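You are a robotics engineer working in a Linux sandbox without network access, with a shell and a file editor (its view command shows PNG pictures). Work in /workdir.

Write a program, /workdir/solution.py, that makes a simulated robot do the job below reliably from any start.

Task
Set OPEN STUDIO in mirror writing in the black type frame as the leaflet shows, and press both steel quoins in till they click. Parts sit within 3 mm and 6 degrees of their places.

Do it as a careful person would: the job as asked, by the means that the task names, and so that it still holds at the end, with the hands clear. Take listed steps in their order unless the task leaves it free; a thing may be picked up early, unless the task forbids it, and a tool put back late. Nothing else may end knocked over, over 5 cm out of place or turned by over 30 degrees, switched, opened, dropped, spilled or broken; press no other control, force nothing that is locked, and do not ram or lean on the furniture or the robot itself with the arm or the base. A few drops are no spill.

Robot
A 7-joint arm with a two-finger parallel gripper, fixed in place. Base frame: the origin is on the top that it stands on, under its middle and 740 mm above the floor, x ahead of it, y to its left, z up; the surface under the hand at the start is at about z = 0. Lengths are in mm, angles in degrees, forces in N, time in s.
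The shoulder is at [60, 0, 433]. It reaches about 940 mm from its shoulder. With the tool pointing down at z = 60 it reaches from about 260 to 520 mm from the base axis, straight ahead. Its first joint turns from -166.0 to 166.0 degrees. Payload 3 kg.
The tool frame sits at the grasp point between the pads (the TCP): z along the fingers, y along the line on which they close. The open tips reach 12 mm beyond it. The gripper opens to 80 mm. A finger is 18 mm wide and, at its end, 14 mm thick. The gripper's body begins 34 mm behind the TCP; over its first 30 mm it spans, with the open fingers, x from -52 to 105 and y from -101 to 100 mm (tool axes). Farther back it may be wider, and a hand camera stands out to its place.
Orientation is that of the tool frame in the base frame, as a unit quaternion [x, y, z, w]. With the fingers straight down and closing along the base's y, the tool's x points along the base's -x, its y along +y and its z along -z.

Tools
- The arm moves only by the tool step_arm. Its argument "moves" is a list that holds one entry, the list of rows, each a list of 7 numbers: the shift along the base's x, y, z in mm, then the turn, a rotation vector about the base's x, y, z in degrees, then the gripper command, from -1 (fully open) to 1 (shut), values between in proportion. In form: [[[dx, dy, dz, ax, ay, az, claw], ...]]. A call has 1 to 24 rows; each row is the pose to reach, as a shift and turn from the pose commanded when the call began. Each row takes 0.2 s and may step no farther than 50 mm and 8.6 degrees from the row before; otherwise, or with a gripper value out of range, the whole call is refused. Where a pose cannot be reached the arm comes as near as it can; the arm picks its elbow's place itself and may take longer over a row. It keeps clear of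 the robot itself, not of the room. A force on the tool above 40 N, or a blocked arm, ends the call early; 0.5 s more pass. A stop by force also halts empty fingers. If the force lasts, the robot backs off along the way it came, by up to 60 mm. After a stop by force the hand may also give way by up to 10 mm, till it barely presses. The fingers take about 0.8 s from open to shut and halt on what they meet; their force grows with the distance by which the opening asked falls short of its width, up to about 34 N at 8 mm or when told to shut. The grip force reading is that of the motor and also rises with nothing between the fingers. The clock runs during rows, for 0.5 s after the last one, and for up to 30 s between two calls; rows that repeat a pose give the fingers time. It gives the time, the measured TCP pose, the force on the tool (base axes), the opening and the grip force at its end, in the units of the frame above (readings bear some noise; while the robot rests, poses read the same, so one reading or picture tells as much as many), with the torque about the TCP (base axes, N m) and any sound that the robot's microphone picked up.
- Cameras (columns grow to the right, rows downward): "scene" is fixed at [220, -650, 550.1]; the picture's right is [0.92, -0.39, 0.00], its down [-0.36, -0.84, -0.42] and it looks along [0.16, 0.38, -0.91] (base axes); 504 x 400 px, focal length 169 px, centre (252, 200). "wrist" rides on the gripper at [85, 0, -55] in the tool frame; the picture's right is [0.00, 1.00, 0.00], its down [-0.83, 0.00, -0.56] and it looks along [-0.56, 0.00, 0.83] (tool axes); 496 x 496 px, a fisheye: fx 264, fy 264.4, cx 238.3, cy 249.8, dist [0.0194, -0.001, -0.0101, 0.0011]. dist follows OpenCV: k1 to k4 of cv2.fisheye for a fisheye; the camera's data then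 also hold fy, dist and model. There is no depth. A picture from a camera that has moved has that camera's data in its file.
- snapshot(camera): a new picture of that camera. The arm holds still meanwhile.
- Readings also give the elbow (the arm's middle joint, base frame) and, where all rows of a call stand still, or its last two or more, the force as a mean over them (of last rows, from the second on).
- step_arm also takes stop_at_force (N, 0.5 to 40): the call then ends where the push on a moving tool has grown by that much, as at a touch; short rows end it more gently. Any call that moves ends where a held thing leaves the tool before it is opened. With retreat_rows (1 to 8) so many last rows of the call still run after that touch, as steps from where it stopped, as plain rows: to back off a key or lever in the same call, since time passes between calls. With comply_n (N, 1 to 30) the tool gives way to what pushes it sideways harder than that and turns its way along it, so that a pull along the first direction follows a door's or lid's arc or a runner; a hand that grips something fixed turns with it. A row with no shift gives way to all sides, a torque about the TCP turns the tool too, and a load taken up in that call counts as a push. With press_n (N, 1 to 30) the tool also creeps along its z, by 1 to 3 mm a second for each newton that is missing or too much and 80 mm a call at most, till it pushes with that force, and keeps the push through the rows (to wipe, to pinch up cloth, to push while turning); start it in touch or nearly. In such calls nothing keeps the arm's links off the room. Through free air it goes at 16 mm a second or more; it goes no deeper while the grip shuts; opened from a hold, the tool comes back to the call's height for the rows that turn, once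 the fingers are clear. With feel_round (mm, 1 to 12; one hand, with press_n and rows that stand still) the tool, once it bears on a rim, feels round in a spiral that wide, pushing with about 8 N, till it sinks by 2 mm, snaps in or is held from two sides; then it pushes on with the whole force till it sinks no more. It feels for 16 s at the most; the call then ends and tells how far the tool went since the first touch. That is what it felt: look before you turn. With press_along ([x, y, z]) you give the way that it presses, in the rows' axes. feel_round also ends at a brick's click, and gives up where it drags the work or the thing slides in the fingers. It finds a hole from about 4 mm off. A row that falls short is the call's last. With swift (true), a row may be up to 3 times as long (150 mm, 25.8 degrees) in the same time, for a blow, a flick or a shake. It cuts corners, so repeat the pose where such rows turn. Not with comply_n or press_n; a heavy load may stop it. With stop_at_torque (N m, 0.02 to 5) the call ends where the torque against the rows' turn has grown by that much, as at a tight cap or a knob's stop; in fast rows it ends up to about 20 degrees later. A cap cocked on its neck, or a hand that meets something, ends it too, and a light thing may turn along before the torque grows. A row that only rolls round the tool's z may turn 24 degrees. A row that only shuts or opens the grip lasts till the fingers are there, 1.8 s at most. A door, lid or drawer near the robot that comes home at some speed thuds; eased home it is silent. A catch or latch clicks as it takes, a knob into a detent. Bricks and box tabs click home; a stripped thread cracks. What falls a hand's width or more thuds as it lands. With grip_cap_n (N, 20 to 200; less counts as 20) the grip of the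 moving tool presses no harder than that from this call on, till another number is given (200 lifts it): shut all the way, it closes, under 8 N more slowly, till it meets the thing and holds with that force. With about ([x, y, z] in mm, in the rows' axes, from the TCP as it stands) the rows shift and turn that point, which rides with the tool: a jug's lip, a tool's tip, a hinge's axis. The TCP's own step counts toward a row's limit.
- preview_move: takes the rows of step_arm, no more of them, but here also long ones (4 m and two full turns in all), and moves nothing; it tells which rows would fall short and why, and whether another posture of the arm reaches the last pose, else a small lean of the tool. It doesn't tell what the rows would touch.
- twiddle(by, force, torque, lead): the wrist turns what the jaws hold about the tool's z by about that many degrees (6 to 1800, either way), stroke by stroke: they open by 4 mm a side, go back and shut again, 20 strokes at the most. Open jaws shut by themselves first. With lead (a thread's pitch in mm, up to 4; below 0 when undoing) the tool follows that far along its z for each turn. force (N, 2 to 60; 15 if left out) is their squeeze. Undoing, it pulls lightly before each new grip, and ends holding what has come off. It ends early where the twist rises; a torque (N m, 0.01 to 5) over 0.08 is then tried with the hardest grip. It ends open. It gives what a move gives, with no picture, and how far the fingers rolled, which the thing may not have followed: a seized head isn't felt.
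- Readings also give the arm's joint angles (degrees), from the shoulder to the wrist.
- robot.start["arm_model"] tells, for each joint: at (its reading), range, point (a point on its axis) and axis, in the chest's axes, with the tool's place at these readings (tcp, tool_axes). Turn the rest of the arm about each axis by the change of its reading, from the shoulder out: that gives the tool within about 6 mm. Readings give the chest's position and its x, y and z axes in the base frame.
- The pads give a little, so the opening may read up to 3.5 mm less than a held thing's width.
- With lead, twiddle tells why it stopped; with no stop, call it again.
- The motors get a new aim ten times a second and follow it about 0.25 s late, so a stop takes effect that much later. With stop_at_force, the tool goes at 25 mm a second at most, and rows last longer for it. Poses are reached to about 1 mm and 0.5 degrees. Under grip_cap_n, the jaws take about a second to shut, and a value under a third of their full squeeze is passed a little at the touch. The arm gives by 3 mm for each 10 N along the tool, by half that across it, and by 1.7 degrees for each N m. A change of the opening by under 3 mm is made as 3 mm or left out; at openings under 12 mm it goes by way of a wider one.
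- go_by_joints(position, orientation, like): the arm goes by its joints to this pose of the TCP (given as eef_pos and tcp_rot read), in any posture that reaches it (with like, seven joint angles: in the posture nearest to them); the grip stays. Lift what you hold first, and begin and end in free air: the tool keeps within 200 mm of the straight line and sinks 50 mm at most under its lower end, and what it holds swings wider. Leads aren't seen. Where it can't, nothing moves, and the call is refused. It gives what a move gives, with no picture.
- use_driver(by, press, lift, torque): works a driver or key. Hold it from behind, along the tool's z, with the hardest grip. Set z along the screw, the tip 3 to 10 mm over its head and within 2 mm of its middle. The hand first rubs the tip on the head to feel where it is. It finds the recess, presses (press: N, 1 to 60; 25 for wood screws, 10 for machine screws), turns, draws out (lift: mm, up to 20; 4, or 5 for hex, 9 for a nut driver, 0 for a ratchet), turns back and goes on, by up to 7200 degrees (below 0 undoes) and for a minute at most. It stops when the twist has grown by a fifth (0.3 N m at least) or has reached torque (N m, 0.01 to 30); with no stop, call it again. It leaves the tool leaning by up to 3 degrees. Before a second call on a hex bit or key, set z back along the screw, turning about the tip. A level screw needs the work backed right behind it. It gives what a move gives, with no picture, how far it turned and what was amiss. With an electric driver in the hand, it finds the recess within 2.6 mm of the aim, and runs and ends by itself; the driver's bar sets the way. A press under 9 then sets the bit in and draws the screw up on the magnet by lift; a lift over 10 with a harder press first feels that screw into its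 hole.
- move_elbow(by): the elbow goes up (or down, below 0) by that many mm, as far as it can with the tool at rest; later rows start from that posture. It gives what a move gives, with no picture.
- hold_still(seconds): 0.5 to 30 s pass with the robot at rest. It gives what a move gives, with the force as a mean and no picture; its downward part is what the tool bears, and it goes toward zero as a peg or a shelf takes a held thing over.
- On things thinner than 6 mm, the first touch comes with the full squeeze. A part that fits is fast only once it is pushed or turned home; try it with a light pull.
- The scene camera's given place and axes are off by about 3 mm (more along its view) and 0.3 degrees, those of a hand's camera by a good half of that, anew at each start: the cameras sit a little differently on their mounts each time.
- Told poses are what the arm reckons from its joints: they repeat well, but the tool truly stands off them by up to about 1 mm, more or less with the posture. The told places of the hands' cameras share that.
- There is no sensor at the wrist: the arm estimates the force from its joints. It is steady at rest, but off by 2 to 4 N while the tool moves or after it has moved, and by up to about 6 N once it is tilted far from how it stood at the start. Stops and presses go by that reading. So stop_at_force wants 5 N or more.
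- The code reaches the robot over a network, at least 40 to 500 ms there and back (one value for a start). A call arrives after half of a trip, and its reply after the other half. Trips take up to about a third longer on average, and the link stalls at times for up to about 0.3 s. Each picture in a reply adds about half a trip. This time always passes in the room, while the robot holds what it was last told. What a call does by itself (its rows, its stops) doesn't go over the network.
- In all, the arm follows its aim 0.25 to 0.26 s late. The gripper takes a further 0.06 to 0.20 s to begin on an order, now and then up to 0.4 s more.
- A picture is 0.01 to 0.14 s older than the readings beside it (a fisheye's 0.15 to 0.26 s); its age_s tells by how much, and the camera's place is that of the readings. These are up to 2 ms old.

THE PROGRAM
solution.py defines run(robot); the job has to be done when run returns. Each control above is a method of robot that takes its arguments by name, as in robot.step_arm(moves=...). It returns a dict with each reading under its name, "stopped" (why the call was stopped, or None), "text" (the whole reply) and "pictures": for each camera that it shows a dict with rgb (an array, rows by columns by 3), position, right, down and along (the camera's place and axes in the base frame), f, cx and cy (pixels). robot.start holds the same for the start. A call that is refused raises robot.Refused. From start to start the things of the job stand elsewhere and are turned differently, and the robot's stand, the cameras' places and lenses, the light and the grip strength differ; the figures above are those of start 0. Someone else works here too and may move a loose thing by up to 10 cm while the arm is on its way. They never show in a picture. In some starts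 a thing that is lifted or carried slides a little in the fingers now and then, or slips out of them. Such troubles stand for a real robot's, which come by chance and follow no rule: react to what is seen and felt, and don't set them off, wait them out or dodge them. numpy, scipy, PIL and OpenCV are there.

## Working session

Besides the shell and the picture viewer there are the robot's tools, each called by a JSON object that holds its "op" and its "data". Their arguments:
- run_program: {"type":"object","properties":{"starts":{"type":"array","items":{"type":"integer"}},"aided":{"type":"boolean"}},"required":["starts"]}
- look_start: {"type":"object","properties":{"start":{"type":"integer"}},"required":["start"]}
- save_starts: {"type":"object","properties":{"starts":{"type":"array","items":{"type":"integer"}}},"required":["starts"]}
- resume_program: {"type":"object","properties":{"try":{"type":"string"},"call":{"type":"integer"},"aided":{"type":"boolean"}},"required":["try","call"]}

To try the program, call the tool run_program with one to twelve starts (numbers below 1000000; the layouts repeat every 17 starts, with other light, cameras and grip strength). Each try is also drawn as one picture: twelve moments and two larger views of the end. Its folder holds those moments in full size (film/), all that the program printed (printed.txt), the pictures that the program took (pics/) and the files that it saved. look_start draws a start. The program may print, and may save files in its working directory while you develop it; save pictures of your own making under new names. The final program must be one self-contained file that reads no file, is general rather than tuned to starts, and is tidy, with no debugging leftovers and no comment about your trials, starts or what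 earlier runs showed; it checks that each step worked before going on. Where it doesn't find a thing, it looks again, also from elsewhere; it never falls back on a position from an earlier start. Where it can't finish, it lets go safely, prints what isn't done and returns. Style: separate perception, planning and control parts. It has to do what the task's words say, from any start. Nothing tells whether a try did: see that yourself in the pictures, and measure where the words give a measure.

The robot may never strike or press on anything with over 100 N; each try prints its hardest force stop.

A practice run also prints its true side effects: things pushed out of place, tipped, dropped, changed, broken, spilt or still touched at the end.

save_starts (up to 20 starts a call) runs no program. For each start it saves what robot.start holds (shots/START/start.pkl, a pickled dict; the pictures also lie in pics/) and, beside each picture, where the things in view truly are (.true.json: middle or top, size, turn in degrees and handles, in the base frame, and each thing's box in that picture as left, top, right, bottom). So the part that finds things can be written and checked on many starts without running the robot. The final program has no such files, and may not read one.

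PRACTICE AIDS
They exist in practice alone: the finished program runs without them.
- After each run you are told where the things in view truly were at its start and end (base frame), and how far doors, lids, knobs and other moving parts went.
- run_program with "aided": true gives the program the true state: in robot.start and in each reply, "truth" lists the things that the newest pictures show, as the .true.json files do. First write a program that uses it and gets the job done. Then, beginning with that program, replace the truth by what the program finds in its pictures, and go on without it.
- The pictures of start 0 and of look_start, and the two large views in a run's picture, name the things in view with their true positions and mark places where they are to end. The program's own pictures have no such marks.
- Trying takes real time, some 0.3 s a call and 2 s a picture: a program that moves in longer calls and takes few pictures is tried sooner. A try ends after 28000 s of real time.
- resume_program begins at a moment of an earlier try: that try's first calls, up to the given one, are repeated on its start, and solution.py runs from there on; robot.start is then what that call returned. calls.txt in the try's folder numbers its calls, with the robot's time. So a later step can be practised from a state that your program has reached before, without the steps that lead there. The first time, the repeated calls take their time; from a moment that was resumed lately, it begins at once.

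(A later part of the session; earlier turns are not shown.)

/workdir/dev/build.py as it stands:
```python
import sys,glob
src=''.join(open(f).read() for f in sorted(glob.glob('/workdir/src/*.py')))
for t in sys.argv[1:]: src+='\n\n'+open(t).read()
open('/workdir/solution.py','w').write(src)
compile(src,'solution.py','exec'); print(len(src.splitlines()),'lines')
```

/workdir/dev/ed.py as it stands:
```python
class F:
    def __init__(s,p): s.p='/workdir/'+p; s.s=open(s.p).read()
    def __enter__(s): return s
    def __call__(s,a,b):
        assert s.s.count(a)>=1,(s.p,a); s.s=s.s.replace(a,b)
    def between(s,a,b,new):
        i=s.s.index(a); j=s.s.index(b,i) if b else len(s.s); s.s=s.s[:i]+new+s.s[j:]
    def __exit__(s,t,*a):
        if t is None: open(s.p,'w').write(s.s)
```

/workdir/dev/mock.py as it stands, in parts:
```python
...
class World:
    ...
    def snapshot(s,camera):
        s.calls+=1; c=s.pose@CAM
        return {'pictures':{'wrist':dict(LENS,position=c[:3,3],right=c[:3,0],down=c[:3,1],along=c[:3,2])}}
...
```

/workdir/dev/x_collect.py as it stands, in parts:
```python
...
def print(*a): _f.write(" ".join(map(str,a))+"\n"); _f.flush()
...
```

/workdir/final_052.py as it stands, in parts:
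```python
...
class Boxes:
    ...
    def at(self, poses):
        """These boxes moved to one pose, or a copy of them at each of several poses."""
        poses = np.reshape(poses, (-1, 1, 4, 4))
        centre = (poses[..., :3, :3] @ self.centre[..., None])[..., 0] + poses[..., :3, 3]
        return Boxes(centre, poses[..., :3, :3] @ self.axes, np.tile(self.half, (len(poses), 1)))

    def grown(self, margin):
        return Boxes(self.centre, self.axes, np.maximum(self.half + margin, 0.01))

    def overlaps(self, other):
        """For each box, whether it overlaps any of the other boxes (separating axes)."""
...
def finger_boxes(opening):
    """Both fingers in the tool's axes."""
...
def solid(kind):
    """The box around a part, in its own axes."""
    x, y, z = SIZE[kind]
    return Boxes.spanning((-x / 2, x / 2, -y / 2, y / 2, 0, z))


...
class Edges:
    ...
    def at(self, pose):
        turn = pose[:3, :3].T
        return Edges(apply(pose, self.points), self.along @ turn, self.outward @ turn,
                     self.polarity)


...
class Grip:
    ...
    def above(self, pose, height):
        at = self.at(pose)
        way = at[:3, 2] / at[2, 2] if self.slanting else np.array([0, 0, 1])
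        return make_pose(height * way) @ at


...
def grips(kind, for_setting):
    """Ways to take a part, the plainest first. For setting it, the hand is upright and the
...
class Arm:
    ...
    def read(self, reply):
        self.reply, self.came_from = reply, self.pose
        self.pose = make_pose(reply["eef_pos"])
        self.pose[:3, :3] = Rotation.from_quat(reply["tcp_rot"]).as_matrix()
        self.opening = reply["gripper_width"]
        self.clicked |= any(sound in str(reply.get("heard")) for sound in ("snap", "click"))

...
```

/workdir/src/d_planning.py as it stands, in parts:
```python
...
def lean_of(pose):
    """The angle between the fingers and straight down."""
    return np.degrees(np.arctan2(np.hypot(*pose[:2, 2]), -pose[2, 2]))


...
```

View /workdir/v/s337.png

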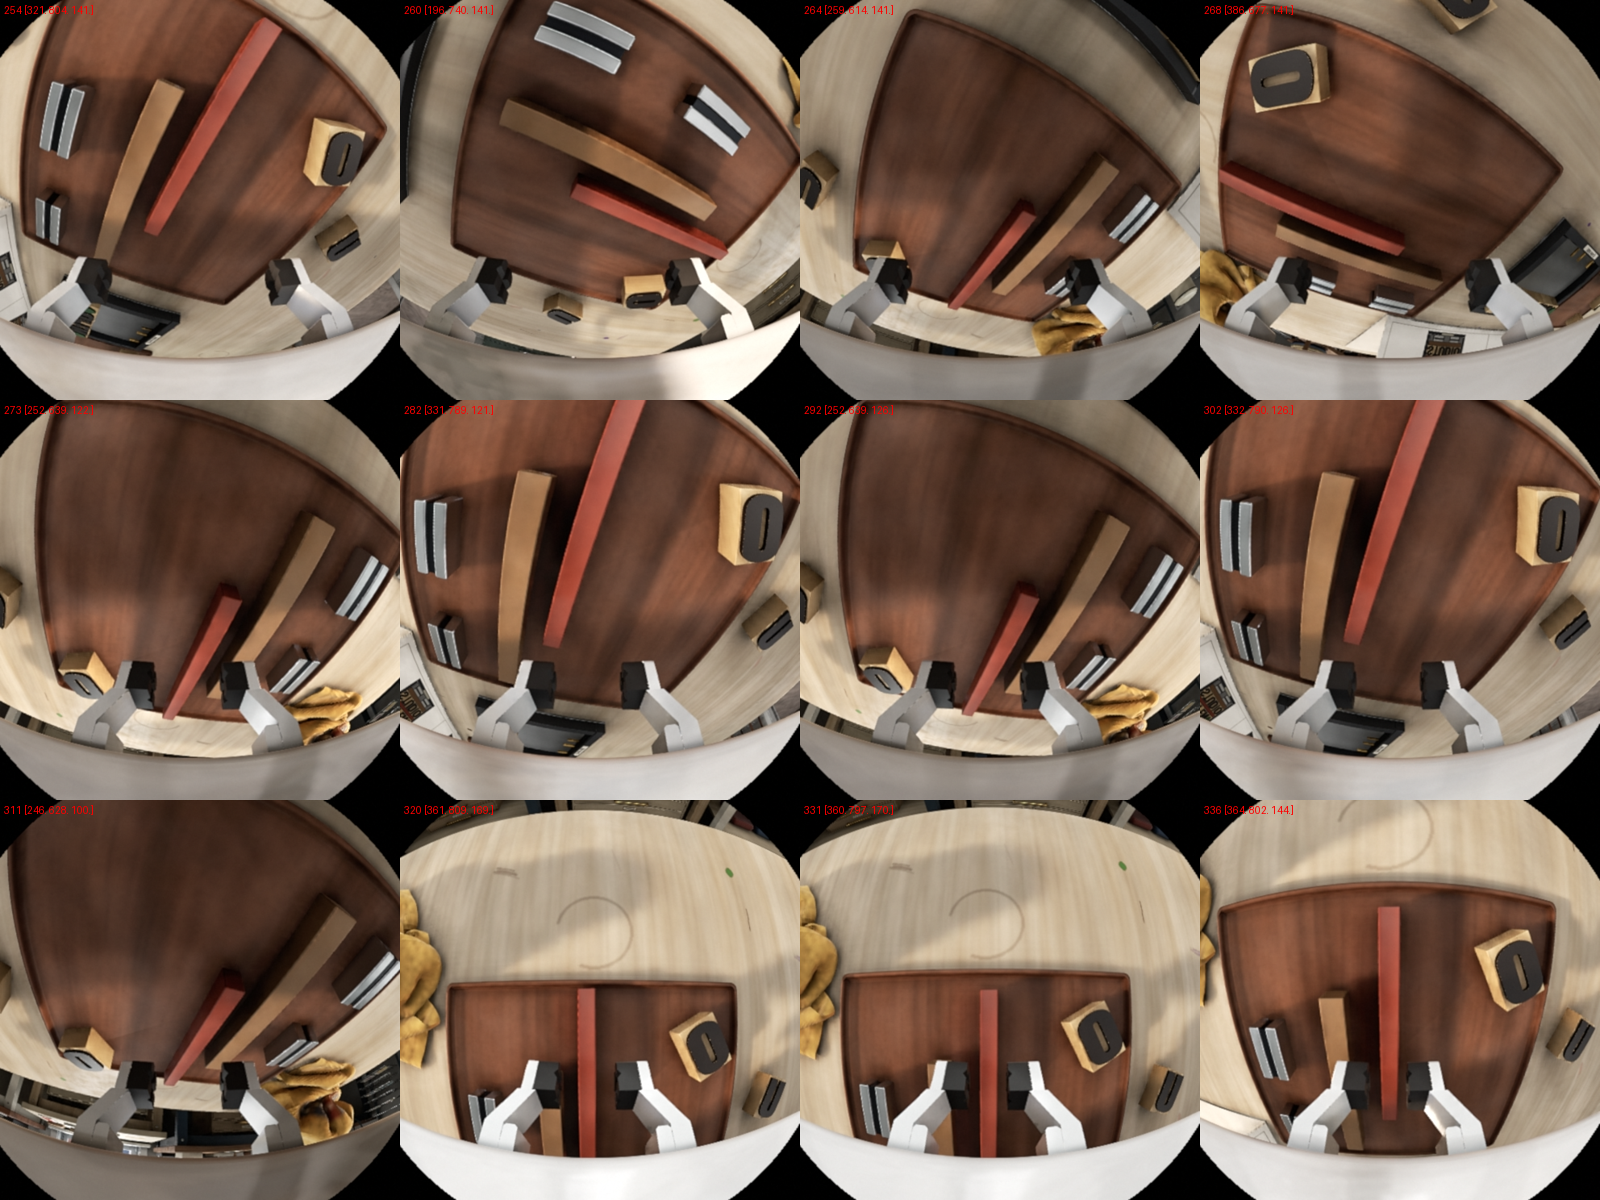

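```bash
cd /workdir && sed -n 75,370p src/e_planning.py
```

```text
            part.seated = True


def lined_up(bench, part, place):
    """Whether a part lies behind its place so that a push may bring it there."""
    (x, y, z), turn = misplacement(bench, part, place)
    return (place.kind != QUOIN and place.pushed < 3 and abs(z) < 2 and abs(turn) < 8
            and -max(place.setbacks) - 6 < y < 4 and -3 < x + place.play / 2 < 4)


def part_for(bench, place, places):
    """The part to go on with for a place: one that is in the frame, else from the left first."""
    spare = [part for part in bench.parts if part.kind == place.kind
             and not any(is_home(bench, part, other) for other in places if other is not place)]
    return min(spare, default=None, key=lambda part: (not bench.in_frame(part.pose[:3, 3]),
                                                      distance(part.pose, bench.trays[0])))


@dataclass
class Grip:
    """`hold` is the tool's pose in the part's axes, `closing` the axis that the fingers close
    along. Closing from `opening` draws the part by `drag` along the tool's y and turns it by
    `skew`. A leaning hand comes and goes straight from above or, if `slanting`, along its axis."""
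    hold: np.ndarray
    closing: int
    width: float
    opening: float
    drag: float
    skew: float
    slanting: bool
    cost: float

    def at(self, pose):
        return pose @ make_pose(yaw=self.skew) @ self.hold @ make_pose((0, self.drag, 0))

    def above(self, pose, height):
        at = self.at(pose)
        way = at[:3, 2] / at[2, 2] if self.slanting else np.array([0, 0, 1])
        return make_pose(height * way) @ at


def fingertip_pose(point, heading, lean):
    """The tool's pose with the fingertips over a point and their lowest edge at its height."""
    tilt = np.radians(abs(lean))
    pose = tool_pose(point, heading, lean)
    pose[:3, 3] += (*(-6 * pose[:2, 2]), FINGER_TIP * np.cos(tilt) + FINGER_HALF * np.sin(tilt))
    return pose


def setting_axis(kind):
    """The axis across which a part is held in the frame, where the fingers have room."""
    return 0 if kind == QUOIN else 1


@cache
def grips(kind, for_setting):
    """Ways to take a part, the plainest first. For setting it, the hand is upright and the
    fingers close where the frame has room for them."""
    size = SIZE[kind]
    heights = {3.5: 0, 8: 80, 12: 400} if kind in TYPE else {3.5: 0, 8: 80}
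    if for_setting:
        axes, leans, skews = [setting_axis(kind)], (0, -15, 15, -30, 30), [0]
        heights = {WIDE: {11: 0}, QUOIN: {8: 0}}.get(kind, heights)
        shifts = (-3.5, 3.5) if kind == "I" else (0,)
    else:
        axes = [axis for axis in (0, 1) if size[axis] < 60]
        leans, skews = (0, -15, 15, -30, -38, -44, -49), (0, -18, 18, -32, 32, -42, 42)
        shifts = (0, -30, 30, -56, 56) if kind in SPACERS else (0,)
    found = []
    for axis, side, lean, height, shift, skew, drag, play in product(
            axes, (0, 180), leans, heights, shifts, skews, (0, -6, 6, -12, 12), (7, 3)):
        slant = np.radians(abs(skew))
        span = size[axis] / np.cos(slant) + 2 * FINGER_HALF * np.tan(slant)
        on_faces = span * np.sin(slant) + 2 * FINGER_HALF * np.cos(slant) < size[1 - axis]
        opening = span + 2 * (abs(drag) + play)
        if opening <= FULL_OPENING and (not skew or on_faces and not drag):
            hold = fingertip_pose((shift, 0, height), side + 90 * (1 - axis), lean)
            cost = ((25 if for_setting else 8) * abs(lean) + heights[height] + 5 * abs(shift)
                    + 25 * abs(drag) + 25 * abs(skew) - 50 * play)
            found += [Grip(hold, axis, size[axis], opening, drag, skew, slanting, cost + slanting)
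                      for slanting in {False, lean != 0}]
    return sorted(found, key=lambda grip: grip.cost)


def column(pose, height):
    """Poses on the way straight up from a pose."""
    return np.array([raised(pose, z) for z in np.linspace(0, height, 4)])


def load_boxes(kind, hold):
    """A held part in the tool's axes, just clear of the surface that it stands on."""
    return solid(kind).at(inverse(hold) @ make_pose((0, 0, 0.8)))


def can_take(kind, pose, grip, obstacles, spare):
    way = np.array([grip.above(pose, height) for height in np.linspace(0, HOVER, 7)])
    return (clear(way, grip.opening, obstacles, spare)
            and clear(way, grip.width, obstacles, min(spare, SNUG), load_boxes(kind, grip.hold)))


def landing_way(place, setback, drop):
    """The way down to the bed, as x and z from the place. A block comes down beside its
    neighbour and slides up to it. The last of a line first does so above the rail, to make room,
    and sinks through the middle of its gap; from far behind, it lines up on the rail instead."""
    if place.kind not in TYPE:
        return [(0, NEAR), (0, drop)]
    middle = -place.play / 2
    if not place.play:
        return [(-4, NEAR), (-4, 1), (0.3, 1), (0, 0)]
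    if setback > BLOCK_DEPTH:
        return [(2, NEAR), (2, 1), (-place.play - 0.3, 1), (middle - 0.3, 0)]
    return [(-4, NEAR), (-4, 16), (0.3, 16), (middle, 16), (middle, 1), (0, 1), (middle / 3, 0)]


def pushes(bench, part, place, shift):
    """Pairs of tool poses at which the shut fingers begin and end the push of a part that lies
    at `shift` from its place; those with the most room, or none."""
    obstacles, goal = bench.obstacles(without=part), bench.frame @ place.home
    tips = RAIL_TOP - BED + 1.5 if part.kind in TYPE else 8
    back = -SIZE[part.kind][1] / 2
    ways = [[goal @ fingertip_pose((shift[0], y + back - behind, tips), heading, lean)
             for y in (shift[1] - 2, 0.5)]
            for behind, headings, leans in ((FINGER_HALF, (90, 270), [0]),
                                            (FINGER_THICKNESS, (0, 180), (0, -15, 15, -30, 30)))
            for heading, lean in product(headings, leans)]
    for spare in (PLANNED, SNUG, TIGHT):
        free = [(start, end) for start, end in ways
                if clear(column(start, NEAR), 0, obstacles, spare)
                and clear(make_pose(-2.5 * goal[:3, 1]) @ end, 0, obstacles, min(spare, SNUG))]
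        if free:
            break
    return free


def usable_setbacks(bench, part, place):
    """The setbacks from which a part can be pushed on to its place; after a bump, the next
    one comes first."""
    usable = [setback for setback in place.setbacks if place.kind == QUOIN
              or pushes(bench, part, place, (-place.play / 2, -setback))]
    return list(np.roll(usable, -place.bumps))


def find_landing(bench, obstacles, place, hold, setbacks, spares):
    """Tool poses that set down a part held so, as near its place as the hand has room, or None."""
    closing, centred = setting_axis(place.kind), hold.copy()
    centred[closing, 3] = 0   # the pads centre a part; a seen offset is the arm's own error
    for drop, spare, setback in product(place.drops, spares, setbacks):
        way = [bench.frame @ place.home @ make_pose((x, -setback, z))
               for x, z in landing_way(place, setback, drop)]
        if clear(column(way[-1] @ centred, CARRY - drop), SIZE[place.kind][closing] + RELEASE,
                 obstacles, spare):
            return [pose @ hold for pose in way]
    return None


def holds_at_place(kind, hold):
    """The same hold with the part's axes either way round, where that makes no difference."""
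    return [make_pose(yaw=yaw) @ hold for yaw in ((0, 180) if kind in REVERSIBLE else (0,))]


def landing_grips(bench, part, place):
    """The grips with which a part can be set down for a place, each with its tool poses there."""
    obstacles, setbacks = bench.obstacles(without=part), usable_setbacks(bench, part, place)
    candidates = grips(part.kind, for_setting=True)
    holds = {grip.hold.tobytes(): grip.hold for grip in candidates}
    for spare in (PLANNED, SNUG):
        landings = {key: [way[-1] for either in holds_at_place(part.kind, hold) if
                          (way := find_landing(bench, obstacles, place, either, setbacks, [spare]))]
                    for key, hold in holds.items()}
        if any(landings.values()):
            break
    return [(grip, poses) for grip in candidates if (poses := landings[grip.hold.tobytes()])]


def cramped(bench, places, frame):
    """Whether the hand would lack room to fill all places with the frame at this pose."""
    filled = copy(bench)
    filled.frame, filled.parts = frame, []
    for place in places:
        part = Part(place.kind, frame @ place.home @ make_pose((-place.play / 2, 0, 0)))
        if not is_done(bench, place) and not landing_grips(filled, part, place):
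            return True
        filled.parts.append(part)
    return False


def slides(bench, places):
    """Pairs of tool poses between which the fingers, pinching a rail, slide the frame to where
    the hand has room; the shortest first."""
    around, obstacles = bench.surroundings(), bench.obstacles()
    a, b = FRAME_INNER + RAIL_WIDTH / 2
    pinches = [bench.frame @ fingertip_pose((x, y, BED + 3), heading + side, lean)
               for lean in (0, -15, 15) for side in (0, 180)
               for x, y, heading in ((0, b, 0), (0, -b, 0), (a, 0, 90), (-a, 0, 90))]
    pinches = [pinch for pinch in pinches
               if clear(column(pinch, HOVER), RAIL_OPENING, obstacles, PLANNED)]
    for length, heading in product(range(16, 113, 8), range(0, 360, 20)):
        way = make_pose(yaw=heading)[:3, 0]
        shifts = np.array([make_pose(gone * way) for gone in range(8, length + 1, 8)])
        if not fits(raised(shifts @ bench.frame, 1), FRAME_WALLS.grown((2, 2, 0)), around) or any(
                cramped(bench, places, shift @ bench.frame) for shift in shifts[-2:]):
            continue
        for pinch in pinches:
            if clear([*shifts @ pinch, *column(shifts[-1] @ pinch, HOVER)], RAIL_OPENING, around,
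                     PLANNED):
                yield pinch, shifts[-1] @ pinch


def setting_grips(kind, pose, landings, obstacles, current, spare):
    """Those of the landing grips that take a part at `pose`, the best first."""
    def cost(option):
        grip, poses = option
        at = grip.at(pose)
        return grip.cost + effort(current, at) / 3 + min(effort(at, landing) for landing in poses)

    return (grip for grip, _ in sorted(landings, key=cost)
            if can_take(kind, pose, grip, obstacles, spare))


def direct_grips(bench, part, place, current):
    """Grips that take a part where it lies and can set it at its place, the best first."""
    return setting_grips(part.kind, part.pose, landing_grips(bench, part, place),
                         bench.obstacles(without=part), current, PLANNED)


def fetching_grips(bench, part):
    """Any grips that take a part, the plainest first."""
    obstacles = bench.obstacles(without=part)
    ranked = sorted(grips(part.kind, for_setting=False),
                    key=lambda grip: grip.cost + strain(grip.at(part.pose)))
    return (grip for spare, grip in product((PLANNED, SNUG, TIGHT), ranked)
            if can_take(part.kind, part.pose, grip, obstacles, spare))


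def rescuing_grips(bench, part):
    """Grips that take a part which lies askew; first those that can well stand it upright."""
    size, obstacles, found = SIZE[part.kind], bench.obstacles(without=part), []
    shifts = (0, -30, 30, -60, 60) if part.kind in SPACERS else (0, -8, 8)
    for axis, side, lean, back, shift, play in product((0, 1), (0, 180), range(-45, 91, 5),
                                                       (0, 4, 8, 12, 15), shifts, (7, 4, 2)):
        middle = np.array([shift * axis, shift * (1 - axis), size[2] / 2])
        hold = tool_pose(middle, side + 90 * (1 - axis), lean) @ make_pose((0, 0, -back))
        at, opening = part.pose @ hold, size[axis] + 2 * play
        teeter = max(0, lean - LOWEST_CAMERA) / np.degrees(np.arctan2(size[1 - axis], size[2]))
        cost = (lean_of(at) ** 2 / 4 + strain(at) + 1500 * teeter ** 2 + 3 * abs(lean) + 20 * back
                + 800 * abs(shift) / size[1 - axis] - 50 * play)
        if opening <= FULL_OPENING:
            found.append(Grip(hold, axis, size[axis], opening, 0, 0, False, cost))
    found.sort(key=lambda grip: grip.cost)
    return (grip for spare, grip in product((PLANNED, TIGHT), found)
            if clear(column(grip.at(part.pose), HOVER), grip.opening, obstacles, spare)
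            and fits(raised(toppling_hold(part.kind, grip), -1), hand_boxes(0, PLANNED), TABLE))


def toppling_hold(kind, grip):
    """The tool's pose in the axes of the upright part at which to let it go. Where the hand
    cannot lean that far, the part is left on an edge, from which it topples onto its foot, or
    else back onto its side, but in the open."""
    toward = unit(grip.hold[:3, 0] * (1, 1, 0))
    excess = max(0.0, np.degrees(np.arcsin(-grip.hold[2, 0])) - LOWEST_CAMERA)
    edge = make_pose(-toward * SIZE[kind] / 2)
    return edge @ turned(excess * np.cross(toward, (0, 0, 1))) @ inverse(edge) @ grip.hold


def on_its_side(kind, width):
    """Whether the width in the fingers is that of the narrow spacer lying on its side."""
    return kind == NARROW and abs(width - SIZE[NARROW][2]) < 2


def ledges(bench):
    """Bars with a flat top, each as its pose and size: the wide spacer, then the frame's rails."""
    (a, b), (c, d) = FRAME_INNER + RAIL_WIDTH / 2, 2 * FRAME_OUTER
    return [(part.pose, SIZE[WIDE]) for part in bench.parts if part.kind == WIDE] + [
        (bench.frame @ make_pose((x, y, 0), yaw), (length, RAIL_WIDTH, RAIL_TOP))
        for x, y, yaw, length in ((0, -b, 0, c), (a, 0, 90, d), (-a, 0, 90, d))]


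def nudges(bench, part, hold):
    """Ways to give the held narrow spacer a quarter turn by nudging it off a ledge, beyond whose
    end it can be taken again: the tool poses before and after that, and where it then stands."""
    others = copy(bench)
    others.parts = [other for other in bench.parts if other is not part]
    obstacles, lying = others.obstacles(), solid(NARROW).grown((2, 3, -1))
    for berth, (ledge, (length, width, height)), inset, end, side, flip in product(
            (20, 6), ledges(bench), (39, 24), (-1, 1), (-1, 1), (0, 180)):
        stroke = (NUDGE_OPENING - SIZE[NARROW][2] + width) / 2 + 5
        laid, nudged, landed, beyond = (
            ledge @ make_pose((end * (length / 2 - inset), side * y, z), flip) for y, z in
            ((0, height), (stroke, height), (width / 2 + 9, 0), (width / 2 + 9 + berth, 0)))
        if (fits([laid, landed, beyond], lying, obstacles)
                and clear([*column(laid @ hold, CARRY), *column(nudged @ hold, HOVER)],
                          NUDGE_OPENING, obstacles, PLANNED)
                and any(fetching_grips(others, Part(NARROW, landed)))):
            yield laid @ hold, nudged @ hold, landed
```

```bash
cd /workdir && cat dev/hooks.py; cat dev/mkst.py; cat dev/st.py; sed -n 236,258p runs/052_start337/calls.txt; cat src/f_control.py
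```

```text
import pickle,time,traceback,sys
np.set_printoptions(suppress=True,linewidth=250,precision=2)
_f=open("dev.txt","w"); LOG=[]; JOB=[None]; NCALL=[0]
def note(*a): _f.write(" ".join(map(str,a))+"\n"); _f.flush()
f3=lambda M:'(%.1f,%.1f,%.1f|%.1f)'%(*M[:3,3],yaw_of(M))
f6=lambda M:'(%.1f,%.1f,%.1f|%.1f,%.1f,%.1f)'%(*M[:3,3],*rotvec_of(M))
v3=lambda p:'%.1f,%.1f,%.1f'%tuple(p)
KNOWN=('stopped','text','clock','eef_pos','tcp_rot','wrist_force','wrist_torque','gripper_width','grasp_force','joint angles','elbow','truth','pictures','chest position','chest axes',"joints allow a turn about the tool's z of",'mean force','stops so far')
class Spy:
    def __init__(s,r): s._r=r; s.start=r.start; s.Refused=r.Refused
    def __getattr__(s,n):
        def call(**k):
            r=getattr(s._r,n)(**k); NCALL[0]+=1; j=JOB[0]
            if n=='snapshot':
                b=j.bench
                LOG.append(dict(n=NCALL[0],tag=sys._getframe(2).f_code.co_name+'/'+sys._getframe(3).f_code.co_name,pic=r['pictures'][k['camera']],pose=j.arm.pose,w=j.arm.opening,truth=r.get('truth'),mount=j.arm.mount,gain=j.arm.gain,
                    held=j.held and (j.held.kind,j.hold,j.grip.closing),grip=j.held and vars(j.grip),places=[(p.pushed,p.locked) for p in j.places],
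                    bench=b and dict(trays=b.trays,leaflet=b.leaflet,frame=b.frame,parts=[(p.kind,p.pose,p.quality) for p in b.parts])))
                note(NCALL[0],' snap',len(LOG)-1,LOG[-1]['tag'])
            elif n=='preview_move':
                if r.get('would fall short'): note(NCALL[0],' PREVIEW',r['text'][:400].replace('\n',' '))
            else:
                p=np.array(r['eef_pos']); F=np.array(r['wrist_force']); w=''
                if j.bench is not None:
                    q=apply(inverse(j.bench.frame),p)
                    if np.hypot(*q[:2])<130: p=q; F=j.bench.frame[:3,:3].T@F; w='F'
                fr=sys._getframe(1)
                while not isinstance(fr.f_locals.get('self'),Job) and fr.f_back: fr=fr.f_back
                extra={a:b for a,b in r.items() if a not in KNOWN and not a.startswith('stopped in') and n!='move_elbow'}
                st=(r['stopped'] or '').replace("the force on the tool changed by as much as was asked; the commanded pose now lies on the row's line, as far along as the tool got",'GUARD')
                note(NCALL[0],' %.0fs'%r['clock'],fr.f_code.co_name if n=='step_arm' else n,w+v3(p),'f',v3(F),'w',r['gripper_width'],st and 'STOP '+st,extra and 'EXTRA '+str(extra) or '',np.round(r['joint angles']).astype(int).tolist() if fr.f_code.co_name in('travel','go') else '')
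            return r
        return call
def _wrap(obj,name,show):
    old=obj[name] if isinstance(obj,dict) else getattr(obj,name)
    def new(*a,**k):
        r=old(*a,**k); show(r,*a,**k); return r
    obj.__setitem__(name,new) if isinstance(obj,dict) else setattr(obj,name,new)
def _held(r,v,kind,g,c):
    e=inverse(g)@r.pose; note('   SLID' if np.linalg.norm(e[:3,3])>2 or np.linalg.norm(rotvec_of(e))>2.5 or r.agreeing<.6 else '   held',kind,f6(e),'%.2f'%r.agreeing)
_wrap(globals(),'fit_held',_held)
_wrap(globals(),'calibrate_mount',lambda r,v,f:note('   mount',r[0],f3(r[1]),'%.2f'%r[2],len(v)))
_wrap(globals(),'find_leaflet',lambda r,*a:note('   leaflet',f3(r.pose),'%.2f'%r.support))
_wrap(globals(),'find_frame',lambda r,*a:note('   frame',f3(r.pose),'%.2f'%r.support))
_wrap(Bench,'discover',lambda r,b,v,k:note('   discover missing',b.missing()))
_wrap(Bench,'forget',lambda r,b,p:note('   FORGET',p.kind,f3(p.pose)))
_wrap(Trouble,'__init__',lambda r,t,*a:note('TROUBLE',*a))
_mf=Bench.move_frame
def _move_frame(b,pose):
    e=inverse(b.frame)@pose
    if np.hypot(*e[:2,3])>1.2 or abs(yaw_of(e))>.5: note('   FRAMEMOVED',f3(e))
    _mf(b,pose)
Bench.move_frame=_move_frame
_rv=Bench.review
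def _review(b,v,*a):
    old={p:p.pose for p in b.parts}; r=_rv(b,v,*a)
    note('   review',' '.join(p.kind[:2]+('F'+f3(inverse(b.frame)@p.pose) if b.in_frame(p.pose[:3,3]) else f3(inverse(old[p])@p.pose)) for p in r if distance(p.pose,JOB[0].arm.pose)<45 or distance(p.pose,old[p])>2)); return r
Bench.review=_review
_adv=Job.advance
def _advance(j,place):
    if place.steps==1: note('== place',j.places.index(place),place.kind,f3(place.home))
    _adv(j,place)
Job.advance=_advance
_ap=Job.approach
def _approach(j,part,o):
    g=_ap(j,part,o)
    if g: note('   grip',part.kind,'lean %.0f drag %d skew %d axis %d h %.0f'%(np.degrees(np.arccos(min(1,-g.hold[2,2]))),g.drag,g.skew,g.closing,g.hold[2,3]))
    return g
Job.approach=_approach
_init=Job.__init__
def _jinit(j,robot):
    JOB[0]=j; _init(j,Spy(robot))
    if 'ST' in globals():
        b=ST['bench']; a=j.arm; a.mount=ST['mount']; a.gain=ST.get('gain',np.array([.96,.99,1.05]))
        j.bench=Bench(b['trays'],b['leaflet'],b['frame']); j.bench.parts=[Part(*p) for p in b['parts']]
        a.claw=1.0 if ST['held'] or ST['w']<1 else 1-ST['w']/40; j.survey=lambda:None
        for p,(n,k) in zip(j.places,ST.get('places',[(1,False)]*11)): p.pushed,p.locked=n,k
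        if ST['held']:
            kind,j.hold,c=ST['held']; j.held=min((p for p in j.bench.parts if p.kind==kind),key=lambda p:distance(p.pose,a.pose))
            j.grip=Grip(**ST['grip']) if ST.get('grip') else grips(kind,True)[0]
Job.__init__=_jinit
_run=run
def run(robot):
    try: _run(robot)
    except Exception: note('CRASH',traceback.format_exc())
    finally:
        j=JOB[0]
        if j.bench: note('END',*['%s%s'%(p.kind[:2],f3(inverse(j.bench.frame)@p.pose)) for p in j.bench.parts])
        pickle.dump(LOG,open('log.pkl','wb'))
# mkst run snap -> dev/st.py
import pickle,sys,numpy as np
l=pickle.load(open(sys.argv[1]+'/log.pkl','rb'))[int(sys.argv[2])]
st={k:l[k] for k in('mount','bench','held','w','gain','grip','places') if k in l}
np.set_printoptions(threshold=100000,precision=6,suppress=True)
open('/workdir/dev/st.py','w').write('from numpy import array,float32\nST='+repr(st).replace('np.float64','float')+'\n'); print('call',l['n'])
from numpy import array,float32
ST={'mount': array([-0.573719,  0.662133,  3.271287, -0.116457,  0.070009,  0.066823]), 'bench': {'trays': [array([[  0.024118,   0.999709,  -0.000008, 322.527545],
       [ -0.999709,   0.024118,  -0.000014, 201.433676],
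       [ -0.000014,   0.000008,   1.      ,   0.0114  ],
       [  0.      ,   0.      ,   0.      ,   1.      ]]), array([[   0.058238,    0.998303,   -0.000006,  304.623379],
       [  -0.998303,    0.058238,    0.000015, -321.535689],
       [   0.000015,    0.000005,    1.      ,    0.012397],
       [   0.      ,    0.      ,    0.      ,    1.      ]])], 'leaflet': array([[  0.009983,   0.99995 ,  -0.      , 470.91193 ],
       [ -0.99995 ,   0.009983,   0.000001, -61.980855],
       [  0.000001,   0.      ,   1.      ,   0.014878],
       [  0.      ,   0.      ,   0.      ,   1.      ]]), 'frame': array([[ -0.028645,   0.99959 ,   0.000075, 323.265015],
       [ -0.99959 ,  -0.028645,  -0.000178, -48.481984],
       [ -0.000176,  -0.00008 ,   1.      ,   0.019233],
       [  0.      ,   0.      ,   0.      ,   1.      ]]), 'parts': [('wide spacer', array([[ -0.028645,   0.99959 ,   0.000075, 288.579479],
       [ -0.99959 ,  -0.028645,  -0.000178, -47.488526],
       [ -0.000176,  -0.00008 ,   1.      ,   3.022002],
       [  0.      ,   0.      ,   0.      ,   1.      ]]), 1.0), ('narrow spacer', array([[ -0.028645,   0.99959 ,   0.000075, 344.206642],
       [ -0.99959 ,  -0.028645,  -0.000178, -49.082636],
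       [ -0.000176,  -0.00008 ,   1.      ,   3.017562],
       [  0.      ,   0.      ,   0.      ,   1.      ]]), 0.9999999999999999), ('N', array([[ -0.028645,   0.99959 ,   0.000075, 372.102786],
       [ -0.99959 ,  -0.028645,  -0.000178, -11.216191],
       [ -0.000176,  -0.00008 ,   1.      ,   3.022213],
       [  0.      ,   0.      ,   0.      ,   1.      ]]), float(0.9549858127302471)), ('leaf', array([[  -0.028645,    0.99959 ,    0.000075,  369.02628 ],
       [  -0.99959 ,   -0.028645,   -0.000178, -118.572117],
       [  -0.000176,   -0.00008 ,    1.      ,    3.003346],
       [   0.      ,    0.      ,    0.      ,    1.      ]]), float(0.9501270321040257)), ('leaf', array([[ -0.028645,   0.99959 ,   0.000075, 372.939228],
       [ -0.99959 ,  -0.028645,  -0.000178,  17.971826],
       [ -0.000176,  -0.00008 ,   1.      ,   3.027343],
       [  0.      ,   0.      ,   0.      ,   1.      ]]), float(0.94650259841338)), ('O', array([[ -0.028645,   0.99959 ,   0.000075, 369.806865],
       [ -0.99959 ,  -0.028645,  -0.000178, -91.3333  ],
       [ -0.000176,  -0.00008 ,   1.      ,   3.008133],
       [  0.      ,   0.      ,   0.      ,   1.      ]]), float(0.9390023229625009)), ('P', array([[ -0.028645,   0.99959 ,   0.000075, 370.639011],
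       [ -0.99959 ,  -0.028645,  -0.000178, -62.295221],
       [ -0.000176,  -0.00008 ,   1.      ,   3.013236],
       [  0.      ,   0.      ,   0.      ,   1.      ]]), float(0.9260448793876023)), ('T', array([[ -0.028645,   0.99959 ,   0.000075, 316.257505],
       [ -0.99959 ,  -0.028645,  -0.000178, -88.798323],
       [ -0.000176,  -0.00008 ,   1.      ,   3.012585],
       [  0.      ,   0.      ,   0.      ,   1.      ]]), float(0.9437641752229785)), ('E', array([[ -0.028645,   0.99959 ,   0.000075, 371.313608],
       [ -0.99959 ,  -0.028645,  -0.000178, -38.754885],
       [ -0.000176,  -0.00008 ,   1.      ,   3.017373],
       [  0.      ,   0.      ,   0.      ,   1.      ]]), float(0.9063212226221317)), ('S', array([[  -0.028645,    0.99959 ,    0.000075,  315.519889],
       [  -0.99959 ,   -0.028645,   -0.000178, -114.537755],
       [  -0.000176,   -0.00008 ,    1.      ,    3.008061],
       [   0.      ,    0.      ,    0.      ,    1.      ]]), float(0.9128655060235367)), ('U', array([[ -0.028645,   0.99959 ,   0.000075, 317.016606],
       [ -0.99959 ,  -0.028645,  -0.000178, -62.309197],
       [ -0.000176,  -0.00008 ,   1.      ,   3.01724 ],
       [  0.      ,   0.      ,   0.      ,   1.      ]]), float(0.9244903276197581)), ('quoin', array([[  -0.050417,   -0.998728,    0.      ,  392.337578],
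       [   0.998728,   -0.050417,    0.      , -331.401585],
       [   0.      ,    0.      ,    1.      ,    5.3     ],
       [   0.      ,    0.      ,    0.      ,    1.      ]]), float(0.8767611353816226)), ('D', array([[ -0.028645,   0.99959 ,   0.000075, 317.868804],
       [ -0.99959 ,  -0.028645,  -0.000178, -32.571406],
       [ -0.000176,  -0.00008 ,   1.      ,   3.022467],
       [  0.      ,   0.      ,   0.      ,   1.      ]]), float(0.8751209640783721)), ('quoin', array([[ -0.027048,   0.999634,   0.      , 265.670714],
       [ -0.999634,  -0.027048,   0.      , -85.907333],
       [  0.      ,   0.      ,   1.      ,   3.      ],
       [  0.      ,   0.      ,   0.      ,   1.      ]]), float(0.8619910195061313)), ('I', array([[ -0.028645,   0.99959 ,   0.000075, 318.506162],
       [ -0.99959 ,  -0.028645,  -0.000178, -10.330537],
       [ -0.000176,  -0.00008 ,   1.      ,   3.026376],
       [  0.      ,   0.      ,   0.      ,   1.      ]]), float(0.9513816016556317)), ('O', array([[ -0.028645,   0.99959 ,   0.000075, 319.207972],
       [ -0.99959 ,  -0.028645,  -0.000178,  14.159409],
       [ -0.000176,  -0.00008 ,   1.      ,   3.03068 ],
       [  0.      ,   0.      ,   0.      ,   1.      ]]), float(0.9161316142339953))]}, 'held': None, 'w': 51.4, 'gain': array([0.973461, 1.004086, 1.023744], dtype=float32), 'grip': None, 'places': [(1, False), (1, False), (1, False), (1, False), (1, False), (1, False), (1, False), (1, False), (1, False), (1, False), (1, False), (1, False), (1, False), (1, False), (0, False), (0, False)]}
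236 423.9 s step_arm
237 424.0 s preview_move
238 427.7 s step_arm
239 427.8 s snapshot
240 429.1 s step_arm
241 431.1 s step_arm
242 432.7 s step_arm
243 436.5 s step_arm
244 436.6 s preview_move
245 441.2 s step_arm
246 443.0 s step_arm
247 444.2 s move_elbow
248 444.3 s snapshot
249 445.8 s step_arm
250 447.8 s step_arm
251 449.4 s step_arm
252 453.4 s step_arm
253 453.5 s preview_move
254 458.1 s step_arm
255 459.9 s step_arm
256 461.1 s move_elbow
257 461.1 s snapshot
258 462.6 s step_arm


# ======================================================================================
# Control: the arm
# ======================================================================================

class Trouble(Exception):
    """A step did not work."""


class Missing(Trouble):
    """A part is nowhere to be seen."""


class Arm:
    """Moves the tool along poses and keeps the latest readings. The rows of a call count from
    the commanded pose, `aim`; the joints stick a little, so the measured one scatters about it."""
    ROWS = 20

    def __init__(self, robot):
        self.robot = robot
        self.mount, self.gain = np.zeros(6), np.ones(3)
        self.clicked, self.pose = False, None
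        self.read(robot.start)
        self.aim, self.claw = self.pose, -1.0

    def read(self, reply):
        self.reply, self.came_from = reply, self.pose
        self.pose = make_pose(reply["eef_pos"])
        self.pose[:3, :3] = Rotation.from_quat(reply["tcp_rot"]).as_matrix()
        self.opening = reply["gripper_width"]
        self.clicked |= any(sound in str(reply.get("heard")) for sound in ("snap", "click"))

    def rows(self, poses):
        turns = rotvec_of(poses[:, :3, :3] @ self.aim[:3, :3].T)
        for before, turn in zip(turns, turns[1:]):   # keep the sense of a turn beyond a half
            if np.linalg.norm(turn - before) > 180:
                turn -= 360 * unit(turn)
        claws = np.full((len(poses), 1), self.claw)
        return [np.hstack([poses[:, :3, 3] - self.aim[:3, 3], turns, claws]).tolist()]

    def follow(self, poses, **guard):
        """Go through poses that lie a row apart. Gives whether the arm came through."""
        for first in range(0, len(poses), self.ROWS):
            chunk = np.array(poses[first:first + self.ROWS])
            self.read(self.robot.step_arm(moves=self.rows(chunk), **guard))
            error = inverse(chunk[-1]) @ self.pose
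            if (self.reply["stopped"] or np.linalg.norm(error[:3, 3]) > 5
                    or np.linalg.norm(rotvec_of(error)) > 1.5):
                self.aim = self.pose
                return False
            trust = 0.25 if np.linalg.norm(chunk[-1, :3, 3] - self.aim[:3, 3]) > 10 else 0.0
            self.aim = chunk[-1] @ turned(trust * rotvec_of(error), trust * error[:3, 3])
        return True

    def legs(self, corners, step, turn=7.5):
        return [glide(a, b, step, turn) for a, b in zip([self.aim, *corners], corners)]

    def move(self, *corners, step=40, **guard):
        """Go straight from corner to corner, with a short rest at each."""
        return self.follow([pose for leg in self.legs(corners, step) for pose in (*leg, leg[-1])],
                           **guard)

    def can_follow(self, corners):
        rows = self.rows(np.concatenate(self.legs(corners, 400, 100)))
        return not self.robot.preview_move(moves=rows).get("would fall short")

    def raise_elbow(self):
        """Turning the tool swings the elbow aside; bring it back over the line of the arm."""
        bearing = make_pose(SHOULDER, bearing_of(self.pose))
        if abs(apply(inverse(bearing), self.reply["elbow"])[1]) > 25:
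            self.read(self.robot.move_elbow(by=300))

    def contorted(self):
        """Whether the upper arm or the forearm has rolled over, as a long turn may make it."""
        return max(abs(self.reply["joint angles"][joint]) for joint in (2, 4)) > 115

    def change_posture(self, pose):
        """Swing by the joints to a pose in the plain posture, if the arm can."""
        with suppress(self.robot.Refused):
            self.read(self.robot.go_by_joints(
                position=pose[:3, 3].tolist(), like=plain_posture(pose),
                orientation=Rotation.from_matrix(pose[:3, :3]).as_quat().tolist()))
            self.aim = self.pose

    def set_opening(self, opening):
        self.claw = float(np.clip(1 - 2 * opening / FULL_OPENING, -1, 1))
        self.follow([self.aim] * 2)

    def look(self, spare=0.0):
        """A picture from the hand camera. The hand is masked, but for `spare` mm at the pads."""
        picture = self.robot.snapshot(camera="wrist")["pictures"]["wrist"]
        hand = (PALM + finger_boxes(self.opening + 2 * spare)).grown(1.5).at(self.pose)
        return View(picture, self.mount, hand, self.gain)
```

```bash
cd /workdir && cat > solution.py <<'EOF'
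def run(robot):
    s = robot.start
    print({k: s[k] for k in ("stopped", "eef_pos", "tcp_rot", "wrist_force", "gripper_width")})
    r = robot.snapshot(camera="wrist")
    for t in r.get("truth", []):
        if any(w in str(t) for w in ("spacer", "quoin")):
            print(str(t)[:260])
EOF
```

```text
(no output)
```

{"op": "resume_program", "data": {"try": "052_start337", "call": 241, "aided": true}}

```text
start 337: the program ran to its end; ended at 431 s after 1 calls; force stops 0; side effects: tf reglet is still touched; picture: runs/054_start337/film.png
truly, at the start (base frame, mm): type frame middle [98.0, 534.0, 9.0], turned 44.0 degrees; leaf block middle [-25.0, 421.0, 17.0], turned 45.0 degrees; letter o block middle [-81.0, 364.0, 17.0], turned 44.0 degrees; letter p block middle [-6.0, 317.0, 17.0], turned 0.0 degrees; letter e block middle [-81.0, 477.0, 17.0], turned 49.0 degrees; letter n block middle [-138.0, 421.0, 17.0], turned 40.0 degrees; leaf block middle [290.0, 615.0, 17.0], turned 45.0 degrees; letter s block middle [32.0, 364.0, 17.0], turned 49.0 degrees; letter t block middle [-138.0, 308.0, 17.0], turned 41.0 degrees; letter u block middle [423.0, 629.0, 12.0], turned -67.0 degrees; letter d block middle [-194.0, 364.0, 17.0], turned 46.0 degrees; letter i block middle [-81.0, 251.0, 17.0], turned 40.0 degrees; letter o block middle [404.0, 730.0, 17.0], turned 163.0 degrees; narrow spacer bar middle [290.0, 707.0, 13.0], turned 45.0 degrees; wide spacer bar middle [255.0, 742.0, 13.0], turned 45.0 degrees; spring quoin middle [177.0, 742.0, 14.0], turned 45.0 degrees
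truly, at the end (base frame, mm): type frame middle [98.0, 534.0, 9.0], turned 44.0 degrees; letter e block middle [58.0, 560.0, 15.0], turned 44.0 degrees; letter n block middle [38.0, 541.0, 15.0], turned 44.0 degrees; leaf block middle [17.0, 521.0, 15.0], turned 43.0 degrees; letter s block middle [32.0, 364.0, 17.0], turned 49.0 degrees; letter u block middle [423.0, 629.0, 12.0], turned -67.0 degrees; letter o block middle [404.0, 730.0, 17.0], turned 163.0 degrees; narrow spacer bar middle [316.0, 764.0, 13.0], turned 45.0 degrees; wide spacer bar middle [255.0, 742.0, 13.0], turned 45.0 degrees; spring quoin middle [177.0, 742.0, 14.0], turned 45.0 degrees; spring quoin middle [240.0, 806.0, 14.0], turned 45.0 degrees; spacer tray middle [290.0, 735.0, 6.0], turned 45.0 degrees; yellow t-shirt middle [225.0, 1007.0, 32.0], its own corners (two of the hem, then the upper outer ends) [[284.0, 954.0, 1.0], [227.0, 999.0, 1.0], [259.0, 1111.0, 1.0], [209.0, 914.0, 1.0]], the middle of its top edge [181.0, 1082.0, 5.0], 21% lying open; type leaflet middle [-97.0, 689.0, 133.0], turned 44.0 degrees
{'stopped': "stopped in row 7: the force on the tool changed by as much as was asked; the commanded pose now lies on the row's line, as far along as the tool got", 'eef_pos': [290.6, 714.0, 34.1], 'tcp_rot': [-0.519, 0.855, 0.0, -0.001], 'wrist_force': [0.8, -1.5, 1.5], 'gripper_width': 31.9}
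{'name': 'narrow spacer bar', 'centre': [316.0, 764.0, 13.0], 'size': [158.0, 12.0, 16.0], 'yaw': 45.0, 'tilt': 0, 'foot_top_z': [5.0, 21.0]}
{'name': 'wide spacer bar', 'centre': [255.0, 742.0, 13.0], 'size': [158.0, 16.0, 16.0], 'yaw': 45.0, 'tilt': 0, 'foot_top_z': [5.0, 22.0]}
{'name': 'spring quoin', 'centre': [177.0, 742.0, 14.0], 'size': [46.0, 24.0, 18.0], 'yaw': 45.0, 'tilt': 0, 'foot_top_z': [5.0, 23.0]}
```

```bash
cd /workdir && python3 - <<'EOF'
exec(open('/workdir/dev/ed.py').read())
with F('src/e_planning.py') as f:
    f("(not skew or on_faces and not drag):","(not skew or on_faces and not drag and not shift):")
EOF
python3 dev/build.py; diff solution.py final_052.py; awk 'length>100' solution.py | head -3
```

```text
2287 lines
1415c1415
<         if opening <= FULL_OPENING and (not skew or on_faces and not drag and not shift):
---
>         if opening <= FULL_OPENING and (not skew or on_faces and not drag):
```

```bash
cd /workdir && cat > /tmp/inv.py <<'EOF'
import sys, importlib.util, numpy as np
for path in ('/workdir/final_052.py','/workdir/solution.py'):
    sp=importlib.util.spec_from_file_location('s',path); s=importlib.util.module_from_spec(sp); sys.modules['s']=s; sp.loader.exec_module(s)
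    out=[]
    for kind in s.SIZE:
        for setting in (True,False):
            G=s.grips(kind,setting); I=np.eye(4); body=s.solid(kind).grown(-0.2)
            bad=[g for g in G if any(s.finger_boxes(g.opening).at(g.above(I,h)).overlaps(body).any() for h in (0,8,16))]
            if bad: out.append((kind,setting,len(bad),len(G)))
    print(path,out)
EOF
OMP_NUM_THREADS=1 timeout 550 python3 /tmp/inv.py
```

```text
/workdir/final_052.py [('narrow spacer', False, 2336, 5720), ('wide spacer', False, 2536, 5720)]
/workdir/solution.py [('narrow spacer', False, 40, 3224), ('wide spacer', False, 40, 3224)]
```

```bash
cd /workdir && cat > /tmp/inv2.py <<'EOF'
import sys, importlib.util, numpy as np
from collections import Counter
sp=importlib.util.spec_from_file_location('s','/workdir/solution.py'); s=importlib.util.module_from_spec(sp); sys.modules['s']=s; sp.loader.exec_module(s)
for kind in s.SPACERS:
    G=s.grips(kind,False); I=np.eye(4)
    for shrink in (0.2,1,2,3):
        body=s.solid(kind).grown(-shrink)
        bad=[(i,g) for i,g in enumerate(G) if any(s.finger_boxes(g.opening).at(g.above(I,h)).overlaps(body).any() for h in (0,8,16))]
        print(kind,shrink,len(bad),bad and bad[0][0],dict(Counter((round(s.lean_of(g.hold)),abs(g.skew),round(g.opening)) for _,g in bad)))
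EOF
OMP_NUM_THREADS=1 timeout 550 python3 /tmp/inv2.py
```

```text
narrow spacer 0.2 40 3032 {(44, 32, 31): 8, (49, 32, 31): 8, (38, 42, 38): 8, (44, 42, 38): 8, (49, 42, 38): 8}
narrow spacer 1 8 3200 {(49, 42, 38): 8}
narrow spacer 2 0 [] {}
narrow spacer 3 0 [] {}
wide spacer 0.2 40 3032 {(44, 32, 36): 8, (49, 32, 36): 8, (38, 42, 43): 8, (44, 42, 43): 8, (49, 42, 43): 8}
wide spacer 1 8 3200 {(49, 42, 43): 8}
wide spacer 2 0 [] {}
wide spacer 3 0 [] {}
```

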